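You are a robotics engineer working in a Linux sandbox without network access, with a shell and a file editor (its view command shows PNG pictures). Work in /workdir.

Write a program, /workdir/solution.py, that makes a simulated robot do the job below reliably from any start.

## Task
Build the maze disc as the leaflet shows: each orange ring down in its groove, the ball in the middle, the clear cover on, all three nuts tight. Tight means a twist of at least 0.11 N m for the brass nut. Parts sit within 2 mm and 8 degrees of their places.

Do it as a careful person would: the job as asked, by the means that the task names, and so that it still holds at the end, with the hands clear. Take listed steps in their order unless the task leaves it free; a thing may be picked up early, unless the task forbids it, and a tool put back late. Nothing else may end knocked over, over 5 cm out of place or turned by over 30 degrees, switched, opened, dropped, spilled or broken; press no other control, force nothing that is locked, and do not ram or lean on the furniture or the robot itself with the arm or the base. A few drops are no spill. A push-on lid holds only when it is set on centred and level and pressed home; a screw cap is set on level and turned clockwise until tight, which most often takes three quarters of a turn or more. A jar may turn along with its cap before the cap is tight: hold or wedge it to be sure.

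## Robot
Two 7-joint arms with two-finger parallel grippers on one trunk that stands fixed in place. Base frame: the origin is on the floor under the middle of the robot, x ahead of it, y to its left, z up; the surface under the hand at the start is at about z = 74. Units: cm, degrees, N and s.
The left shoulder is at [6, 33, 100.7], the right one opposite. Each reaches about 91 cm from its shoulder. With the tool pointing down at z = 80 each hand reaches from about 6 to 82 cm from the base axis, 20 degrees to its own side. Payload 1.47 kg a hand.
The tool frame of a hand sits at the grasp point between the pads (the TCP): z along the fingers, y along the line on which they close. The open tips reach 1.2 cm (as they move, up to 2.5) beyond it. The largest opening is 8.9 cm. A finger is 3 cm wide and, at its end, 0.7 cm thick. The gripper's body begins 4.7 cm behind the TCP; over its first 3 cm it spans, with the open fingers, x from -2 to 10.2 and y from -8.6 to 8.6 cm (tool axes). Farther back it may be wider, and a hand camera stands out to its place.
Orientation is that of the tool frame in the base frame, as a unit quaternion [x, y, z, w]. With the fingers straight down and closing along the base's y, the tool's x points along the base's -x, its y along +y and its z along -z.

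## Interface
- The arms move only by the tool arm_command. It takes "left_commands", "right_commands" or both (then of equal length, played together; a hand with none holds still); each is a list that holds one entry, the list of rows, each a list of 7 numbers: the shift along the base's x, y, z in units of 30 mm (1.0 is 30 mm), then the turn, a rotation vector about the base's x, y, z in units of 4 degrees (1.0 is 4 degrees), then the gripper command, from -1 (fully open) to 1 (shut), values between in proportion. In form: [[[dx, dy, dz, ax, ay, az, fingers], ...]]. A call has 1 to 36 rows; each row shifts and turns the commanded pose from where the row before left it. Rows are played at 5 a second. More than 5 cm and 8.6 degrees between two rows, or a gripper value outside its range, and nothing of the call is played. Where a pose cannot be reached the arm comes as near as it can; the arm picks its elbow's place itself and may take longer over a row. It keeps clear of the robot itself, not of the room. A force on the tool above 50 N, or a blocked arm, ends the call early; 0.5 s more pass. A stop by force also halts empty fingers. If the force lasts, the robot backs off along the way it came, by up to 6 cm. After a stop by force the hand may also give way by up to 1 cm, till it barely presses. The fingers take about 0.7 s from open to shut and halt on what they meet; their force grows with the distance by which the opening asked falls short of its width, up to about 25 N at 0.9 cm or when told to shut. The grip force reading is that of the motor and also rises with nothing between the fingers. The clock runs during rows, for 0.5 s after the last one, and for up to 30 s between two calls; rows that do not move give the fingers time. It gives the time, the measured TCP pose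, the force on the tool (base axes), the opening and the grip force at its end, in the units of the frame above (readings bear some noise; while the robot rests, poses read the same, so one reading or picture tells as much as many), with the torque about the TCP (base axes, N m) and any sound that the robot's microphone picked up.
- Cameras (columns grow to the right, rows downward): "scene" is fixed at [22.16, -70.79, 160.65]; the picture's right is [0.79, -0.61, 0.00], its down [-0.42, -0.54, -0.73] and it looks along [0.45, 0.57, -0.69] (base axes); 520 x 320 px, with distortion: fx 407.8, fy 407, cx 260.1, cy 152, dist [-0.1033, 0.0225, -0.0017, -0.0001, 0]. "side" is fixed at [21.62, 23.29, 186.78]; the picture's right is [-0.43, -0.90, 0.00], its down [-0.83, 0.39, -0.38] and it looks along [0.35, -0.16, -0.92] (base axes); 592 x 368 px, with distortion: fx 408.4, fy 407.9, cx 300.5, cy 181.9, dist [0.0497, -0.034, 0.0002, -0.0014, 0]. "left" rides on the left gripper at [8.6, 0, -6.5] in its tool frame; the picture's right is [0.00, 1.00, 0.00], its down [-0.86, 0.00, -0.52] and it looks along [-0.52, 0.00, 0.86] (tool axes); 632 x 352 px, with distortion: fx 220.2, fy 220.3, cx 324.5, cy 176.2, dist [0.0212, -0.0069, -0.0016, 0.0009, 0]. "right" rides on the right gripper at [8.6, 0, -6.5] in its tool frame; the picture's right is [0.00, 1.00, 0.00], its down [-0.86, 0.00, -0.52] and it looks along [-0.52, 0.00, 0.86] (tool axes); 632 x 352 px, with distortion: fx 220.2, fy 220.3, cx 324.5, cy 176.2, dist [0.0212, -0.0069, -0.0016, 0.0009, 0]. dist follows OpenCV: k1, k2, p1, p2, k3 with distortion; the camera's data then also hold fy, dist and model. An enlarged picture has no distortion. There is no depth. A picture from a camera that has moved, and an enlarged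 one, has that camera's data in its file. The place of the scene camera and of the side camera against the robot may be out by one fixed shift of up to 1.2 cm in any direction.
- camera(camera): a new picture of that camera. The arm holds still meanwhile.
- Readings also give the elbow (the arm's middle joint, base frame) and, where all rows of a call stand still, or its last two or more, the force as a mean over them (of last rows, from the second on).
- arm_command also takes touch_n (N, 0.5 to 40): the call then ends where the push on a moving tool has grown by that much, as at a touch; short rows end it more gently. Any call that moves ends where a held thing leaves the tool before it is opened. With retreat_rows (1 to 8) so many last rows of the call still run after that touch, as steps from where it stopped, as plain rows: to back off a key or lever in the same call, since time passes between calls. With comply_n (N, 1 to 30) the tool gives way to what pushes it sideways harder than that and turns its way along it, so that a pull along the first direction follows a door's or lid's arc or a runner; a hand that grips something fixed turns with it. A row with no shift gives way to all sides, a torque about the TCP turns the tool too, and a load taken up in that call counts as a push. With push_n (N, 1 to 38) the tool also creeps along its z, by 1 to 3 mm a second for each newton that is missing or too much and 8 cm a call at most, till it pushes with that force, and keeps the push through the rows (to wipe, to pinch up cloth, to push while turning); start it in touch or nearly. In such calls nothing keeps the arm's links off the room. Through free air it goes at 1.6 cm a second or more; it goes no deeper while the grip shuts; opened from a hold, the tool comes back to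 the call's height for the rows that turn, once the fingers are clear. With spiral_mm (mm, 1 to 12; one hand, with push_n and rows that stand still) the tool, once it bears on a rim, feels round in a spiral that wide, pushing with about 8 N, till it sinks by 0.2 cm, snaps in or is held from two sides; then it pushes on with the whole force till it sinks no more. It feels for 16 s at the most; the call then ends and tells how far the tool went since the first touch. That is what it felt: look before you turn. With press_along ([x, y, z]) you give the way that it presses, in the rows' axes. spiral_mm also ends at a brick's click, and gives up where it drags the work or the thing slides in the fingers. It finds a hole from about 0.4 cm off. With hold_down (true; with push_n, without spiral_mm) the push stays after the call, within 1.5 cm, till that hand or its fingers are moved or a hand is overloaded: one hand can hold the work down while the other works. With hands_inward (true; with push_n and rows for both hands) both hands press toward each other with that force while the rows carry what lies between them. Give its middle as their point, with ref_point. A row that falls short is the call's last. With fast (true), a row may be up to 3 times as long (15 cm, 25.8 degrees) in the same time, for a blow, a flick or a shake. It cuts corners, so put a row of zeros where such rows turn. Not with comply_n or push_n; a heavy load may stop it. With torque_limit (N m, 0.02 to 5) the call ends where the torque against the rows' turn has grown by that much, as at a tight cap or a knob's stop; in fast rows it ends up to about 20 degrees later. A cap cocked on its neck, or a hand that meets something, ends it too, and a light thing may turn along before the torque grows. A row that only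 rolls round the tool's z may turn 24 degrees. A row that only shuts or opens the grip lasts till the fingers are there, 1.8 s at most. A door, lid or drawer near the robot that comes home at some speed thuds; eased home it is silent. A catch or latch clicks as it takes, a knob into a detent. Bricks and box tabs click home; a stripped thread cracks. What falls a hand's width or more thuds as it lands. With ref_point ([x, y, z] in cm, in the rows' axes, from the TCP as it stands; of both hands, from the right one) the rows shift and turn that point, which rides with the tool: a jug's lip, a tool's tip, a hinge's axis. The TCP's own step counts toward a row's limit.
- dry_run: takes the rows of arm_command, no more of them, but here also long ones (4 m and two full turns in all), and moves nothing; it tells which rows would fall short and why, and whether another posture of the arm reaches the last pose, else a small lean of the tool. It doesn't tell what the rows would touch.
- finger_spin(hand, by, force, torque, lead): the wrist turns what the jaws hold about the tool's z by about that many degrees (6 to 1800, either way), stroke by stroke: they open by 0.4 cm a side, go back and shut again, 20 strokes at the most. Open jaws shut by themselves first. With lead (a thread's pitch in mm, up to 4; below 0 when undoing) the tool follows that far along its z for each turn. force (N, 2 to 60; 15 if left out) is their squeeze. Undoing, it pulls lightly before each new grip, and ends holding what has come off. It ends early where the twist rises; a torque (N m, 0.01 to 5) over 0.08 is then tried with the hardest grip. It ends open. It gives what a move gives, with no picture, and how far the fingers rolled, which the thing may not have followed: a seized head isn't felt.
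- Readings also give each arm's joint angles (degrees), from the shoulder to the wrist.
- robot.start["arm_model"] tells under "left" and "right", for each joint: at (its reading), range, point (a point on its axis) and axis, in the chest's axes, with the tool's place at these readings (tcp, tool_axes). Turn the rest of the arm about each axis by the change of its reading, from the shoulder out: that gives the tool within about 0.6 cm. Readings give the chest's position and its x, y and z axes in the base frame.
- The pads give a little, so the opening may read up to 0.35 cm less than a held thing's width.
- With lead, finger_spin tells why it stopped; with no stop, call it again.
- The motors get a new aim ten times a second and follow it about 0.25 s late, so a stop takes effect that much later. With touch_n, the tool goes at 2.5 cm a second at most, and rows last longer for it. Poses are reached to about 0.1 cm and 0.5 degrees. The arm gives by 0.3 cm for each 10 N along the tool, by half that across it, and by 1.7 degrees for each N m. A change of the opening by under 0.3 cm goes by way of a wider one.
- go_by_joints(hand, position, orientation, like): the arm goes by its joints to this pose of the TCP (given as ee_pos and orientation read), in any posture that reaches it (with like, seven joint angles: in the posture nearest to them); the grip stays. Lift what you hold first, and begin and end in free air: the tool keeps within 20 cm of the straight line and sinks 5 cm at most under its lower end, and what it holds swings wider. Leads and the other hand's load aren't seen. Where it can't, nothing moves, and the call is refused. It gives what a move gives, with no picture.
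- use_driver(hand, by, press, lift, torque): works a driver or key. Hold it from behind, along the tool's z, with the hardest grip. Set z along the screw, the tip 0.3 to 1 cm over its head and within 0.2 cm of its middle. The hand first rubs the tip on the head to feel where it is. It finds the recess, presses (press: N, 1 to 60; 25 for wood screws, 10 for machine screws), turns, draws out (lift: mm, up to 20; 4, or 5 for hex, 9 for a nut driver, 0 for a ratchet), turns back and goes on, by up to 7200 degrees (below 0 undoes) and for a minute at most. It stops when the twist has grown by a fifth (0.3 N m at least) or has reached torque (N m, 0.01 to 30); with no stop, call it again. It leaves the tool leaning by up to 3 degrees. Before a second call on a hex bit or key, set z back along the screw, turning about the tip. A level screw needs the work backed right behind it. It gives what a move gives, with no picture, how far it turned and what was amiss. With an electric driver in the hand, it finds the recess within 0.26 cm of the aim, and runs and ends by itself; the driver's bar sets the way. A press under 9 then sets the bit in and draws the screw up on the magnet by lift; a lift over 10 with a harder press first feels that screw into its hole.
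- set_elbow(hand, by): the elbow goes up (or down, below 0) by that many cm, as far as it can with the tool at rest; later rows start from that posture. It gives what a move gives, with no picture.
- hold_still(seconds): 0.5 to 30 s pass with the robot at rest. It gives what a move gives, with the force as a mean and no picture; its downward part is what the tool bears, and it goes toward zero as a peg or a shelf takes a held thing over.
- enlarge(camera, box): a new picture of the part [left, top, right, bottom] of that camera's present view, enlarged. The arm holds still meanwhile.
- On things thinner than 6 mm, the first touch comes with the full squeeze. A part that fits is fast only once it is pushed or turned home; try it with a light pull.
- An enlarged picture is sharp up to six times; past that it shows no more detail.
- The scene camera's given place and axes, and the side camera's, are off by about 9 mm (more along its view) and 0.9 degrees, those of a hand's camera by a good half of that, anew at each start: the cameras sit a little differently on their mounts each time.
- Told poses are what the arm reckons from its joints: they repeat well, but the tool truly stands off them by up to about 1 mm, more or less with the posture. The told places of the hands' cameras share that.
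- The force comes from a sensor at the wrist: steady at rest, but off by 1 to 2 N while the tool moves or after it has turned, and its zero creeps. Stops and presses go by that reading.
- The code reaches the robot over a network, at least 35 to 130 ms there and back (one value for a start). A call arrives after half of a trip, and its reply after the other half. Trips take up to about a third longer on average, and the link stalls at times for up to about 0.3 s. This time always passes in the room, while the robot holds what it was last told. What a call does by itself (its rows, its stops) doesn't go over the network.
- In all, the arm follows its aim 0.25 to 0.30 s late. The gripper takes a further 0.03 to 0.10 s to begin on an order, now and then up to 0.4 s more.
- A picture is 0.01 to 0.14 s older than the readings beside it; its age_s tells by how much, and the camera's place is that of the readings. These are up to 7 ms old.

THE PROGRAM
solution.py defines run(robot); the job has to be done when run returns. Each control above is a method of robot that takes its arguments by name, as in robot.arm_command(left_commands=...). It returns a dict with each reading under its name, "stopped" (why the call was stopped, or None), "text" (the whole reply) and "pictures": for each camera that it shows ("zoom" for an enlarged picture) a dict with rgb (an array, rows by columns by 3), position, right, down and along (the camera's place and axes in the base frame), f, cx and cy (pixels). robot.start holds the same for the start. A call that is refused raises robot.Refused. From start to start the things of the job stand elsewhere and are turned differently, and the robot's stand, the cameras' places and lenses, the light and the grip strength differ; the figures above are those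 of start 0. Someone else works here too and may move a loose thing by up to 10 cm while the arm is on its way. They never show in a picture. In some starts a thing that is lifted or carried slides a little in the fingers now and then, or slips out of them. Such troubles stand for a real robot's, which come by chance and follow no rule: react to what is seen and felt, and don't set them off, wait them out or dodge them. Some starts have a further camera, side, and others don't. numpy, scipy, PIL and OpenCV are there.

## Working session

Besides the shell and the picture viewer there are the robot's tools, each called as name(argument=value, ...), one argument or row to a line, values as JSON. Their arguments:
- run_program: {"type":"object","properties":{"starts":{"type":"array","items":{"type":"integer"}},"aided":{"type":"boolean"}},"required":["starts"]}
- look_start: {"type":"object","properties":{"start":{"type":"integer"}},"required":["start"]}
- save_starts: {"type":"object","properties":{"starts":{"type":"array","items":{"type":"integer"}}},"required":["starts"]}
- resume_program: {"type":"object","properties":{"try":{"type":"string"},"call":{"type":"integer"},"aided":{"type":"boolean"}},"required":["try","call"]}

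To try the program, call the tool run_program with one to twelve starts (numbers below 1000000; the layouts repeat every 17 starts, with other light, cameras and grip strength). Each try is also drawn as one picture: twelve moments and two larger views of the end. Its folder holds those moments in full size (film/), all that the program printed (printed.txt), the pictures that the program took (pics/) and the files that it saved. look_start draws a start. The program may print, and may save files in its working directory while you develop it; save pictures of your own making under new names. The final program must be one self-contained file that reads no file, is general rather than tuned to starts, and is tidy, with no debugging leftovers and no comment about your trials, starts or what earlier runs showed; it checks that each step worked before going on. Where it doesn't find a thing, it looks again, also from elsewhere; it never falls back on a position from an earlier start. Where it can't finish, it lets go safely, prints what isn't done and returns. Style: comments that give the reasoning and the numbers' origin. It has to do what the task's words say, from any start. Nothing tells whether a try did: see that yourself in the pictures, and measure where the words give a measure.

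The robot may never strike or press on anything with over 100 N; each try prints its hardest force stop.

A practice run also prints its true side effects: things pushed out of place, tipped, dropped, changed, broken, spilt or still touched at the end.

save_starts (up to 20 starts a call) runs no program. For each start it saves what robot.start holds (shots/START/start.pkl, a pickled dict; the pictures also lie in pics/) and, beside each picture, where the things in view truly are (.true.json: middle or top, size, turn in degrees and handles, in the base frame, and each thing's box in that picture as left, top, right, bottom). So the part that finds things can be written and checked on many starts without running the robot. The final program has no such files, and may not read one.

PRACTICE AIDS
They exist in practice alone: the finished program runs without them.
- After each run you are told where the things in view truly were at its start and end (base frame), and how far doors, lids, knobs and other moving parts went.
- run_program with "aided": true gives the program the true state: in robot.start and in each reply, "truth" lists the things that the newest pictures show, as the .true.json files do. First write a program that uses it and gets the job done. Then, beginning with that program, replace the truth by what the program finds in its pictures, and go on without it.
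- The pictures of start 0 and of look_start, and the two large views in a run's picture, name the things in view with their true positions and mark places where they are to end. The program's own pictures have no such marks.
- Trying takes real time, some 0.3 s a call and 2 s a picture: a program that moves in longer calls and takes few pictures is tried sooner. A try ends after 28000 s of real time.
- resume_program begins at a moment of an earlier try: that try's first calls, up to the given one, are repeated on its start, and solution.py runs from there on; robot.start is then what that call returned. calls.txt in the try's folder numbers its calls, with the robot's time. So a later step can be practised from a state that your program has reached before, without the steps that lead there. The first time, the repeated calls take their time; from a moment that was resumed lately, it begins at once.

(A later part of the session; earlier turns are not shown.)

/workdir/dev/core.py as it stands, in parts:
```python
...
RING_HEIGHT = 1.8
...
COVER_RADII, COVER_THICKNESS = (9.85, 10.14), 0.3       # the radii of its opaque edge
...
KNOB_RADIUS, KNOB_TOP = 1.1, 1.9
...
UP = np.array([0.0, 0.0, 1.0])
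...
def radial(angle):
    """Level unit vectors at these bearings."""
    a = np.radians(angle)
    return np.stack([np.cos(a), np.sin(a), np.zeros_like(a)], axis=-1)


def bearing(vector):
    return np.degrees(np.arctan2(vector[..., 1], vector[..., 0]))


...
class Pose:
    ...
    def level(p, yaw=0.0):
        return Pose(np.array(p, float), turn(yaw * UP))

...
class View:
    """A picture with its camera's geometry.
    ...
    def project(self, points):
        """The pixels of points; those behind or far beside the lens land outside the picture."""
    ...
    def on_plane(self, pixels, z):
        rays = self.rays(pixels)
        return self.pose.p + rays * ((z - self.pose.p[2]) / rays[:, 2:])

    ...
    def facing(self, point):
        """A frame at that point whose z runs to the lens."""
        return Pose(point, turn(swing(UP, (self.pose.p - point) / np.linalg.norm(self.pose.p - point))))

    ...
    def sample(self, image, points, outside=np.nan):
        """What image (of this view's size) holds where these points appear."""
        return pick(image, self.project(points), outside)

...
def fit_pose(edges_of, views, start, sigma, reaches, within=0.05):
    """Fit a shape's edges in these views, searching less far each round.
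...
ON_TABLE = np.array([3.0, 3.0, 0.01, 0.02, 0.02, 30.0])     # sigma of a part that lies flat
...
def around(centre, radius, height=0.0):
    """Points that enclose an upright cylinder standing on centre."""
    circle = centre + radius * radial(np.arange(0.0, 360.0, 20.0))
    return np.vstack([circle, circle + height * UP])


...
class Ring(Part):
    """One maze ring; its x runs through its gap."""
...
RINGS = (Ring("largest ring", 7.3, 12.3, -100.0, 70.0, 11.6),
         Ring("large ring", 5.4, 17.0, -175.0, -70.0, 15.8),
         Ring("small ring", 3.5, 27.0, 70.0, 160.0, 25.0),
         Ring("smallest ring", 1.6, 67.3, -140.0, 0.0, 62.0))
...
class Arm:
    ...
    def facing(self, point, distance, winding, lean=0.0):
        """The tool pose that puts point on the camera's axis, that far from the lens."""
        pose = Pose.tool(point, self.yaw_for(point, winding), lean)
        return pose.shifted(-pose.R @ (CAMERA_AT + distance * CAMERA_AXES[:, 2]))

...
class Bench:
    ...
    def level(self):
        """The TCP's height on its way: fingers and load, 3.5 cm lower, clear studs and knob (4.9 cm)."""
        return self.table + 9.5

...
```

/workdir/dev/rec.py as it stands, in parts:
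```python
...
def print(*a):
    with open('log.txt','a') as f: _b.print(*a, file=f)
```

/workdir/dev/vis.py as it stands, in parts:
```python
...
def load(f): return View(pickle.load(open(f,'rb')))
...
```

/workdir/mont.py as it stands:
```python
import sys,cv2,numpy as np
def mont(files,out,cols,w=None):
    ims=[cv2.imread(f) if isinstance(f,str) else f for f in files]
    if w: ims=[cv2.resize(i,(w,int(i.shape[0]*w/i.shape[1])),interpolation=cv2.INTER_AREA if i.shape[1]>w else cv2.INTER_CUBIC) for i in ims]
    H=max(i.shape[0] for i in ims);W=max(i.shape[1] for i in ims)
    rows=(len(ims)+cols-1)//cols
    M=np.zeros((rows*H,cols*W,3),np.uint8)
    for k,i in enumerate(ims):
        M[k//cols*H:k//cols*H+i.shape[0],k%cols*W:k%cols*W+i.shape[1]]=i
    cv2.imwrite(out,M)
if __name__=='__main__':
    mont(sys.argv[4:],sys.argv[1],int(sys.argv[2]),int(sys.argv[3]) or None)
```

View /workdir/runs/051_start131/film.png

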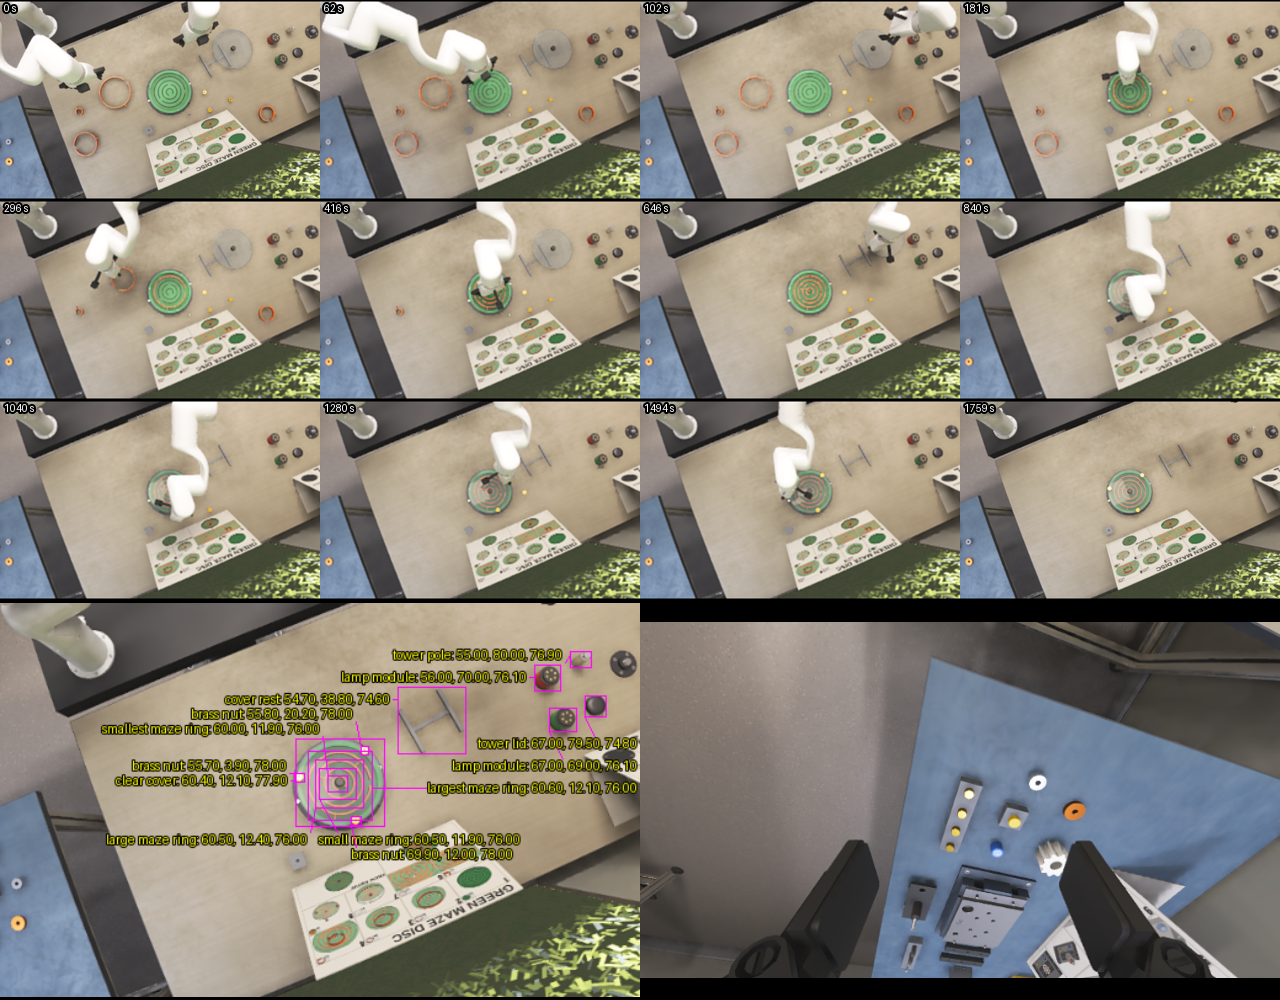

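View /workdir/runs/051_start139/film.png

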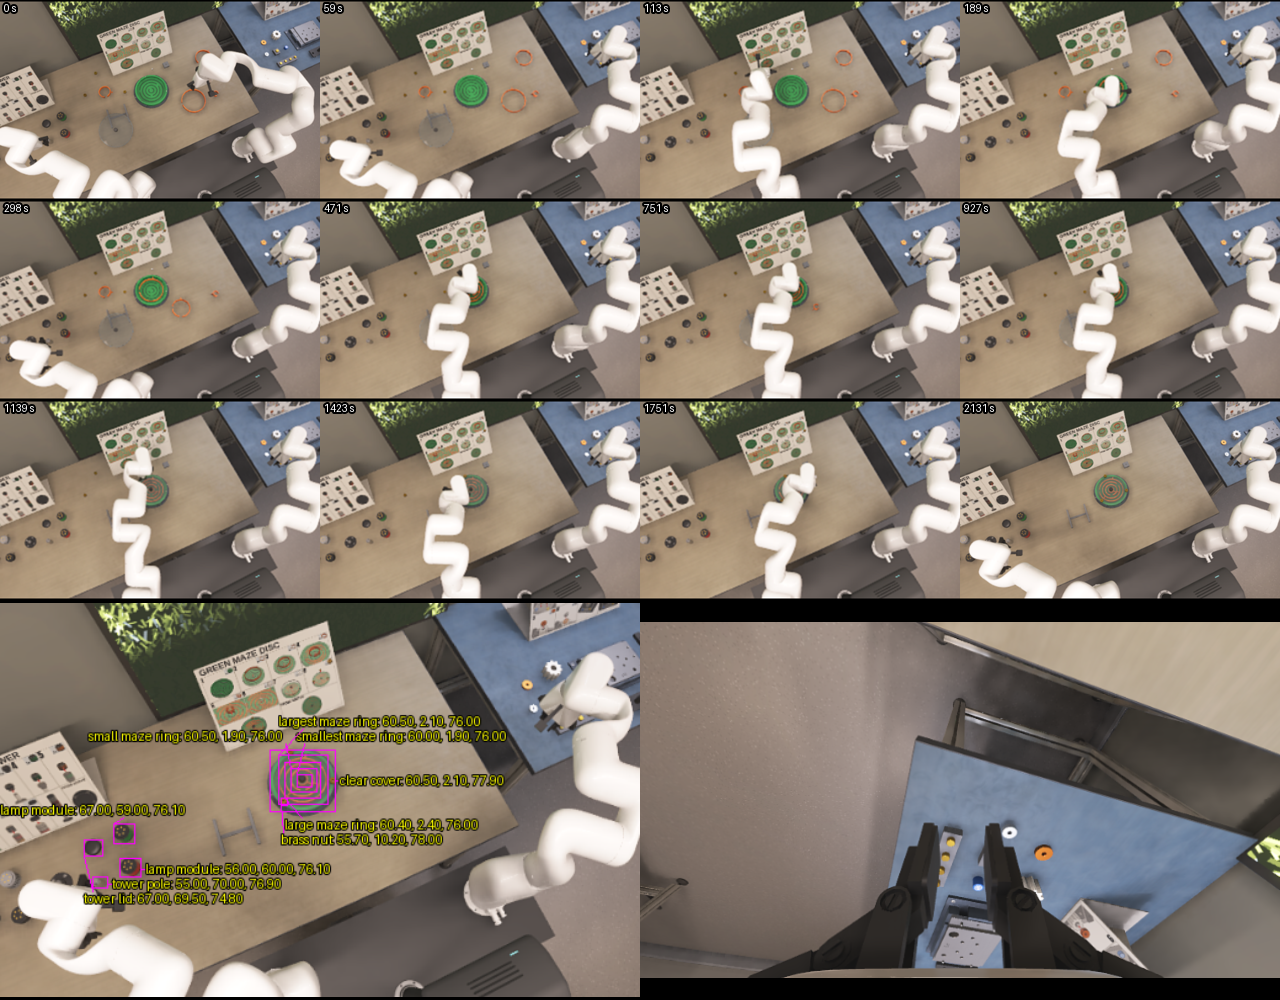

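```bash
cd /workdir; ls runs/051_start130/pics | tail -8; f=$(ls runs/051_start130/pics/*.png | tail -3); python3 mont.py dev/o.png 2 632 $f; cat $(ls runs/051_start130/pics/*.json | tail -1) | head -c 700; echo; grep -h "cover check" runs/03[0-9]_*/log.txt runs/04[0-3]_*/log.txt 2>/dev/null | cut -c1-90 | tail -24; grep -n "^class View" -A48 src/20_view.py
```

```text
965_zoom.json
965_zoom.png
967_zoom.json
967_zoom.png
969_zoom.json
969_zoom.png
971_zoom.json
971_zoom.png
{"position": [50.91, -4.02, 88.51], "right": [-0.5101, 0.8601, 0.0021], "down": [0.642, 0.3791, 0.6664], "along": [0.5724, 0.3413, -0.7456], "f": 979.9, "cx": 322.7, "cy": 200.8, "age_s": 0.068}
    cover check [-0.25  0.06  0.77  0.07 -0.37  0.  ] 0.7268041237113402
    cover check [-0.08  0.14  1.02 -0.04  0.24  0.  ] 0.583011583011583
    cover check [ 0.02  0.32  0.99 -0.04  0.09  0.  ] 0.631336405529954
    cover check [-0.24  0.2   1.18  0.13  0.39  0.  ] 0.5458015267175572
    cover check [-0.03  0.1   0.95 -0.03 -0.18  0.  ] 0.7024390243902439
    cover check [-0.39  0.29  1.13  0.    0.37  0.  ] 0.5408560311284046
    cover check [ 0.26 -0.52  0.65  0.19 -0.36  0.  ] 0.6785714285714286
    cover check [ 0.32  0.04  0.87  0.08  0.31 -0.  ] 0.5357142857142857
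    cover check [ 0.58 -0.54  0.83  0.05  0.11  0.  ] 0.6527777777777778
    cover check [ 0.48  0.36  0.92 -0.29  0.42  0.  ] 0.5482625482625483
    cover check [ 0.23 -0.22  0.74  0.23 -0.17  0.  ] 0.7339901477832512
    cover check [-0.34  0.27  0.99 -0.03  0.46  0.  ] 0.5891472868217055
    cover check [ 0.65  0.17  0.9  -0.24  0.16  0.  ] 0.8082901554404145
    cover check [ 0.16  0.6   1.11 -0.41 -0.    0.  ] 0.71484375
    cover check [ 0.06  0.1   0.81 -0.15 -0.19  0.  ] 0.7980769230769231
    cover check [-0.36  0.32  1.17  0.23 -0.12  0.  ] 0.8372093023255814
    cover check [-0.1   0.2   0.74 -0.01 -0.28  0.  ] 0.930635838150289
    cover check [ 0.12  0.6   1.04 -0.18  0.1  -0.  ] 0.7835497835497836
    cover check [ 1.03 -0.39  0.92  0.09 -0.17  0.  ] 0.8827160493827161
    cover check [-0.4   0.1   1.2   0.08 -0.3   0.  ] 0.8232558139534883
    cover check [ 0.68  0.43  0.86 -0.23 -0.1   0.  ] 0.9440993788819876
    cover check [ 0.54  0.91  1.24 -0.19  0.    0.  ] 0.8773584905660378
    cover check [ 0.66 -0.16  0.43  0.05  0.01  0.  ] 0.9515151515151515
    cover check [-0.61  0.45  0.99 -0.04 -0.04  0.  ] 0.9227053140096618
31:class View:
32-    """A picture with its camera's geometry.
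33-
34-    mount is how the camera truly sits against its told place: a shift and a rotation
35-    vector in its own axes. For a hand camera, opening is that of the fingers in front of it,
36-    and place is its told place in the tool frame.
37-    """
38-
39-    def __init__(self, picture, mount=np.zeros(6), opening=None, place=CAMERA_AT):
40-        self.rgb = picture["rgb"].astype(np.float32)
41-        self.height, self.width = self.rgb.shape[:2]
42-        u, _, vt = np.linalg.svd(np.array([picture[k] for k in ("right", "down", "along")]).T)
43-        self.told = Pose(np.array(picture["position"], float), u @ vt)
44-        self.focal = np.array([picture["f"], picture.get("fy", picture["f"])])
45-        # The given centre counts from the picture's corner, array indices from a pixel's middle.
46-        self.centre = np.array([picture["cx"], picture["cy"]]) - 0.5
47-        self.dist = np.array(picture.get("dist", np.zeros(5)), float)
48-        self.opening, self.place, self.derived = opening, place, {}
49-        self.set_mount(mount)
50-
51-    def set_mount(self, mount):
52-        self.pose = self.told @ Pose(mount[:3], turn(mount[3:]))
53-        self.hidden = None
54-
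55-    @property
56-    def tool(self):
57-        """The hand's pose, which the camera's data give more finely than the readings do."""
58-        return self.told @ Pose(self.place, CAMERA_AXES).inverse()
59-
60-    def hidden_mask(self):
61-        if self.hidden is None:
62-            self.hidden = np.zeros((self.height, self.width), np.uint8)
63-            for block in finger_blocks(self.opening) if self.opening is not None else ():
64-                corners = np.round(self.project(self.tool(block))).astype(np.int32)
65-                cv2.fillConvexPoly(self.hidden, cv2.convexHull(corners), 1)
66-            self.hidden = cv2.dilate(self.hidden, np.ones((7, 7)))
67-        return self.hidden
68-
69-    def hides(self, points):
70-        return self.sample(self.hidden_mask(), points, 0.0) > 0
71-
72-    def without(self, rings):
73-        """This view, with these (ring, pose) pairs and 1.5 mm around them hidden like the fingers."""
74-        view = copy.copy(self)
75-        view.hidden = self.hidden_mask()
76-        for ring, pose in rings:
77-            width = int(0.3 * self.scale(pose.p) + 3) | 1
78-            view.hidden = view.hidden | cv2.dilate(ring.faces(self, pose), np.ones((width, width)))
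79-        return view
```

View /workdir/dev/o.png

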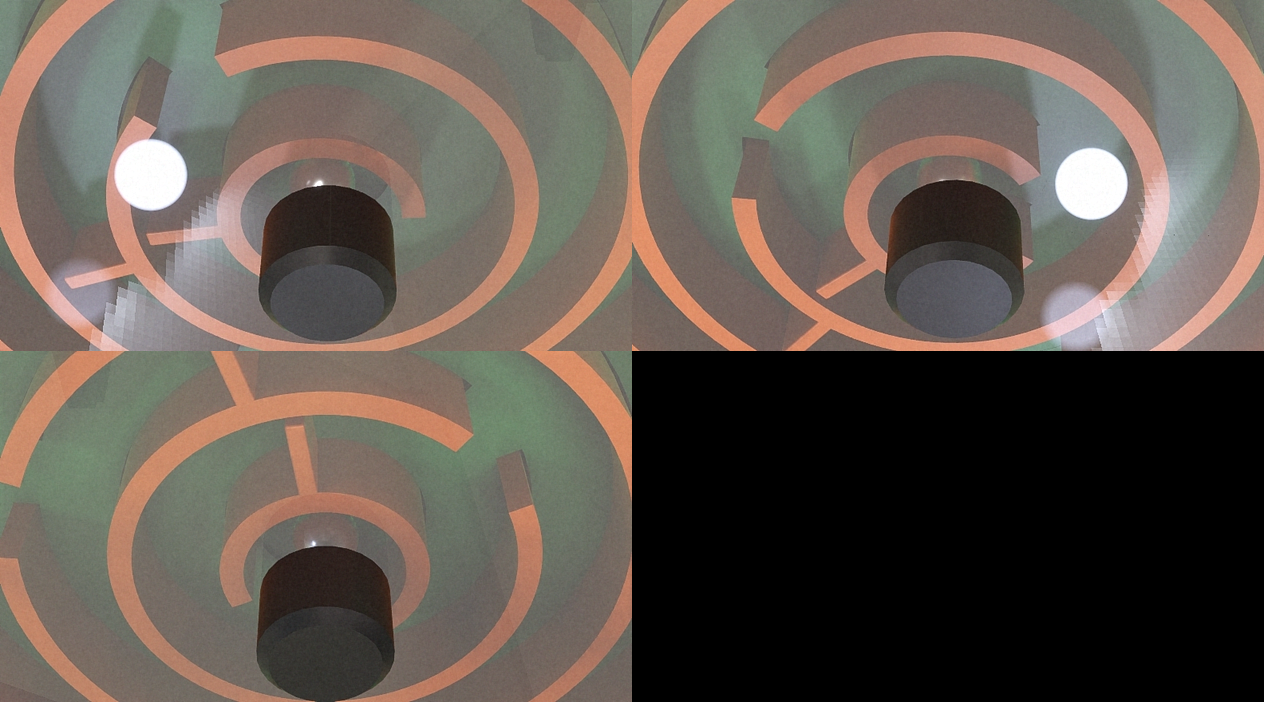

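```bash
cd /workdir/dev; cat > t_knob.py <<'EOF'
import glob,json,cv2,numpy as np
from core import *
for s in range(130,142):
    rows=[]
    for f in sorted(glob.glob(f'/workdir/runs/051_start{s}/pics/*_zoom.json'),key=lambda f:int(f.split('/')[-1].split('_')[0]))[-3:]:
        p=json.load(open(f)); p['rgb']=cv2.imread(f[:-4]+'png')[...,::-1]; v=View(p)
        g=cv2.GaussianBlur(v.rgb,(0,0),1.2); h,w=g.shape[:2]
        lum=g[...,:2].mean(2); core=np.percentile(lum[h//2:,w//2-50:w//2+50],15); bg=np.median(lum)
        n,lab,st,_=cv2.connectedComponentsWithStats(cv2.morphologyEx((lum<(core+bg)/2).astype(np.uint8),cv2.MORPH_OPEN,np.ones((7,7))))
        k=1+np.argmax(st[1:,4]*(abs(st[1:,0]+st[1:,2]/2-w/2)<60)); m=lab==k; top=st[k,1]
        # knob's foot lies at the height of the rings' tops: compare their middles along the rows just under it
        ys=range(top+38,top+52); kx=np.median([np.flatnonzero(m[y])[[0,-1]].mean() for y in ys]); kw=np.median([np.ptp(np.flatnonzero(m[y])) for y in ys])
        red=g[...,0]-g[...,1]; mids=[]
        for y in range(top-10,top+60):
            r=red[y]; e=[]
            for sgn in (-1,1):
                xs=np.arange(int(kx+sgn*1.40*kw),int(kx+sgn*1.80*kw),sgn); xs=xs[(xs>2)&(xs<w-3)]
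                d=r[xs-2*sgn]-r[xs+2*sgn]; e.append((xs[d.argmax()],d.max()))
            if min(e[0][1],e[1][1])>12: mids.append((e[0][0]+e[1][0])/2)
        if len(mids)>10: rows.append((np.array(p['right'][:2]),(kx-np.median(mids))*22/kw,kw))
    if len(rows)>=2:
        A=np.array([r[0] for r in rows]); b=np.array([r[1] for r in rows]); x=np.linalg.lstsq(A,b,rcond=None)[0]
        print(s,len(rows),'knob off the small ring: %.1f mm'%np.linalg.norm(x),x.round(1),'resid %.1f'%abs(A@x-b).max(),[int(r[2]) for r in rows])
    else: print(s,'too few',len(rows))
EOF
python3 t_knob.py; cd ..; cmp solution.py dev/sol_final_051.py && python3 -m py_compile solution.py && echo ok
```

```text
130 3 knob off the small ring: 1.0 mm [0.9 0.6] resid 0.1 [126, 127, 128]
131 3 knob off the small ring: 1.2 mm [-1.1  0.4] resid 0.1 [125, 124, 124]
132 3 knob off the small ring: 0.4 mm [-0.4  0.2] resid 0.0 [127, 125, 126]
133 3 knob off the small ring: 1.3 mm [-1.2  0.3] resid 0.0 [133, 132, 132]
134 3 knob off the small ring: 2.9 mm [-0.9  2.8] resid 0.6 [128, 130, 129]
135 3 knob off the small ring: 2.1 mm [-1.4  1.7] resid 0.6 [131, 130, 131]
136 3 knob off the small ring: 1.7 mm [-1.7 -0.1] resid 0.4 [128, 127, 126]
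137 3 knob off the small ring: 1.4 mm [-0.3  1.3] resid 0.2 [131, 129, 130]
138 3 knob off the small ring: 0.7 mm [-0.5 -0.5] resid 0.1 [126, 125, 127]
139 3 knob off the small ring: 1.4 mm [-0.7  1.2] resid 0.2 [129, 126, 128]
140 3 knob off the small ring: 1.4 mm [-1.3  0.4] resid 0.2 [129, 127, 127]
141 3 knob off the small ring: 1.4 mm [-1.2  0.7] resid 0.5 [130, 128, 129]
ok
```

```bash
cd /workdir/dev; cat > t_knob2.py <<'EOF'
import glob,json,cv2,numpy as np
from core import *
import core
tiles=[]
for s in range(130,142):
    rows=[]; cy=None
    for f in sorted(glob.glob(f'/workdir/runs/051_start{s}/pics/*_zoom.json'),key=lambda f:int(f.split('/')[-1].split('_')[0]))[-3:]:
        p=json.load(open(f)); p['rgb']=cv2.imread(f[:-4]+'png')[...,::-1].copy(); v=View(p); h,w=v.rgb.shape[:2]
        ring=Ring(*[getattr(RINGS[-1],k) for k in ()]) if 0 else RINGS[-1]
        class R: start=pickle_start if 0 else None
        guess=v.on_plane(np.array([[w/2,h/2]]),75.5+0.6)[0]
        best=None
        for dz in (0,):
            for dx in (-.3,0,.3):
                for dy in (-.3,0,.3):
                    seat=Pose.level([guess[0]+dx,guess[1]+dy,75.5],0)@ring.seats[0]
                    q,sh=fit_pose(ring.top_edges,[v],seat,ON_TABLE/3,(0.3,0.2,0.16,0.12,0.08))
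                    if best is None or sh>best[1]: best=(q,sh)
        q,sh=best; side=radial(bearing(v.facing(q.p).R[:,2])+90)
        # the knob's flanks, 0.3 to 0.9 cm over its foot
        offs=np.arange(-1.6,1.6,.005); lum=v.rgb.mean(2); mids=[]
        for z in np.arange(.45,1.2,.05):
            pts=q.p+(RING_HEIGHT+COVER_THICKNESS+z)*UP+offs[:,None]*side
            l=ndimage.gaussian_filter1d(v.sample(lum,pts,0.),3); d=np.gradient(l)
            L=offs[offs<-.7][d[offs<-.7].argmin()]; Rr=offs[offs>.7][d[offs>.7].argmax()]; mids.append(((L+Rr)/2,Rr-L))
        m,wd=np.median(mids,0); rows.append((side[:2],m*10,wd,sh))
        if s in(134,135):
            im=p['rgb'][...,::-1].copy()
            for uv in v.project(around(q.p+RING_HEIGHT*UP,ring.inner)): cv2.circle(im,tuple(int(round(a)) for a in uv),2,(255,255,0),-1)
            a,b=v.project(np.array([q.p+RING_HEIGHT*UP,q.p+(RING_HEIGHT+KNOB_TOP)*UP])); cv2.line(im,tuple(a.round().astype(int)),tuple(b.round().astype(int)),(0,255,255),1)
            tiles.append(im[:,100:532])
    A=np.array([r[0] for r in rows]); b=np.array([r[1] for r in rows]); x=np.linalg.lstsq(A,b,rcond=None)[0]
    print(s,'%.1f mm'%np.linalg.norm(x),x.round(1),'resid %.2f'%abs(A@x-b).max(),[(round(float(r[2]),2),round(float(r[3]),2)) for r in rows])
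cv2.imwrite('o.png',np.vstack([np.hstack(tiles[:3]),np.hstack(tiles[3:])]))
EOF
grep -n "^RINGS" -A6 core.py; grep -n "class Ring" -A22 core.py | head -50; python3 t_knob2.py
```

```text
824:RINGS = (Ring("largest ring", 7.3, 12.3, -100.0, 70.0, 11.6),
825-         Ring("large ring", 5.4, 17.0, -175.0, -70.0, 15.8),
826-         Ring("small ring", 3.5, 27.0, 70.0, 160.0, 25.0),
827-         Ring("smallest ring", 1.6, 67.3, -140.0, 0.0, 62.0))
828-
829-
830-class Dish:
615:class Ring(Part):
616-    """One maze ring; its x runs through its gap."""
617-    perches = (0.0, 1.5, 0.75, 2.25)      # on the floor, on other rings, half on them, or on a stud
618-    middle = RING_HEIGHT / 2 * UP
619-
620-    def __init__(self, name, radius, gap, fin, bridge, bridge_width):
621-        self.name, self.radius, self.gap, self.fin = name, radius, gap, fin
622-        self.bridge, self.bridge_width = bridge, bridge_width
623-        self.inner, self.outer = radius - RING_WALL / 2, radius + RING_WALL / 2
624-        self.extent, self.height = self.outer + FIN_LENGTH, RING_HEIGHT
625-        self.topples = radius < 5         # the two large rings are too wide to turn over in a fall of 7 cm
626-        self.seats = [Pose.level(-GROOVE_DEPTH * UP, bridge)]
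627-        self.solids = [(0, 0, self.inner, self.outer, RING_HEIGHT)] + [
628-            (*r * radial(fin)[:2], 0, 0.2, RING_HEIGHT) for r in self.outer + np.array([0.3, 0.7, 1.1])]
629-
630-        lines = []
631-        for r in (self.inner, self.outer):
632-            for z in (0.0, RING_HEIGHT):
633-                points, out = arc(r, z, gap / 2 + 1, 359 - gap / 2)
634-                lines.append((points, np.cross(UP, out)))
635-        for end in radial(np.array([gap / 2, -gap / 2])):
636-            for r in (self.inner, self.outer):
637-                lines.append(segment(r * end, r * end + RING_HEIGHT * UP, 8))
130 1.0 mm [-0.  1.] resid 0.19 [(2.1, 0.54), (2.08, 0.56), (2.07, 0.52)]
131 1.1 mm [-1.1  0.2] resid 0.01 [(2.21, 0.75), (2.22, 0.81), (2.19, 0.75)]
132 0.7 mm [-0.5  0.5] resid 0.02 [(2.21, 0.87), (2.19, 0.72), (2.22, 0.8)]
133 1.2 mm [-1.2  0.1] resid 0.02 [(2.39, 0.49), (2.37, 0.55), (2.39, 0.49)]
134 0.6 mm [0.6 0.1] resid 0.81 [(2.37, 0.45), (2.42, 0.44), (2.44, 0.5)]
135 1.0 mm [-0.3  1. ] resid 0.02 [(2.19, 0.88), (2.17, 0.76), (2.2, 0.82)]
136 1.2 mm [-1.  -0.7] resid 0.02 [(2.21, 0.85), (2.22, 0.79), (2.18, 0.83)]
137 1.5 mm [0.2 1.5] resid 0.27 [(2.31, 0.62), (2.28, 0.58), (2.31, 0.56)]
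138 1.2 mm [-1.2 -0.1] resid 0.02 [(2.09, 0.52), (2.08, 0.57), (2.09, 0.51)]
139 1.0 mm [0.1 1. ] resid 0.22 [(2.27, 0.68), (2.25, 0.72), (2.28, 0.72)]
140 1.3 mm [-1.3 -0. ] resid 0.19 [(2.18, 0.67), (2.17, 0.76), (2.17, 0.64)]
141 0.9 mm [-0.6  0.7] resid 0.00 [(2.22, 0.84), (2.2, 0.74), (2.23, 0.78)]
```

View /workdir/dev/o.png

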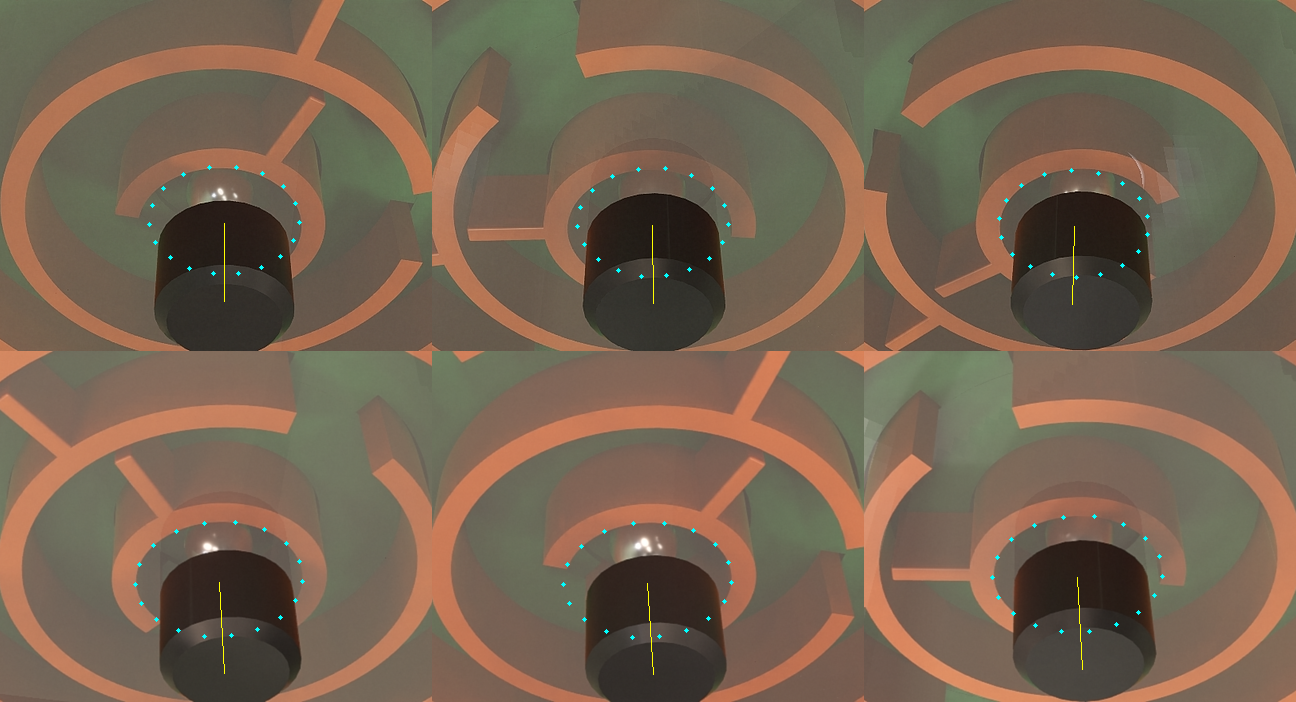

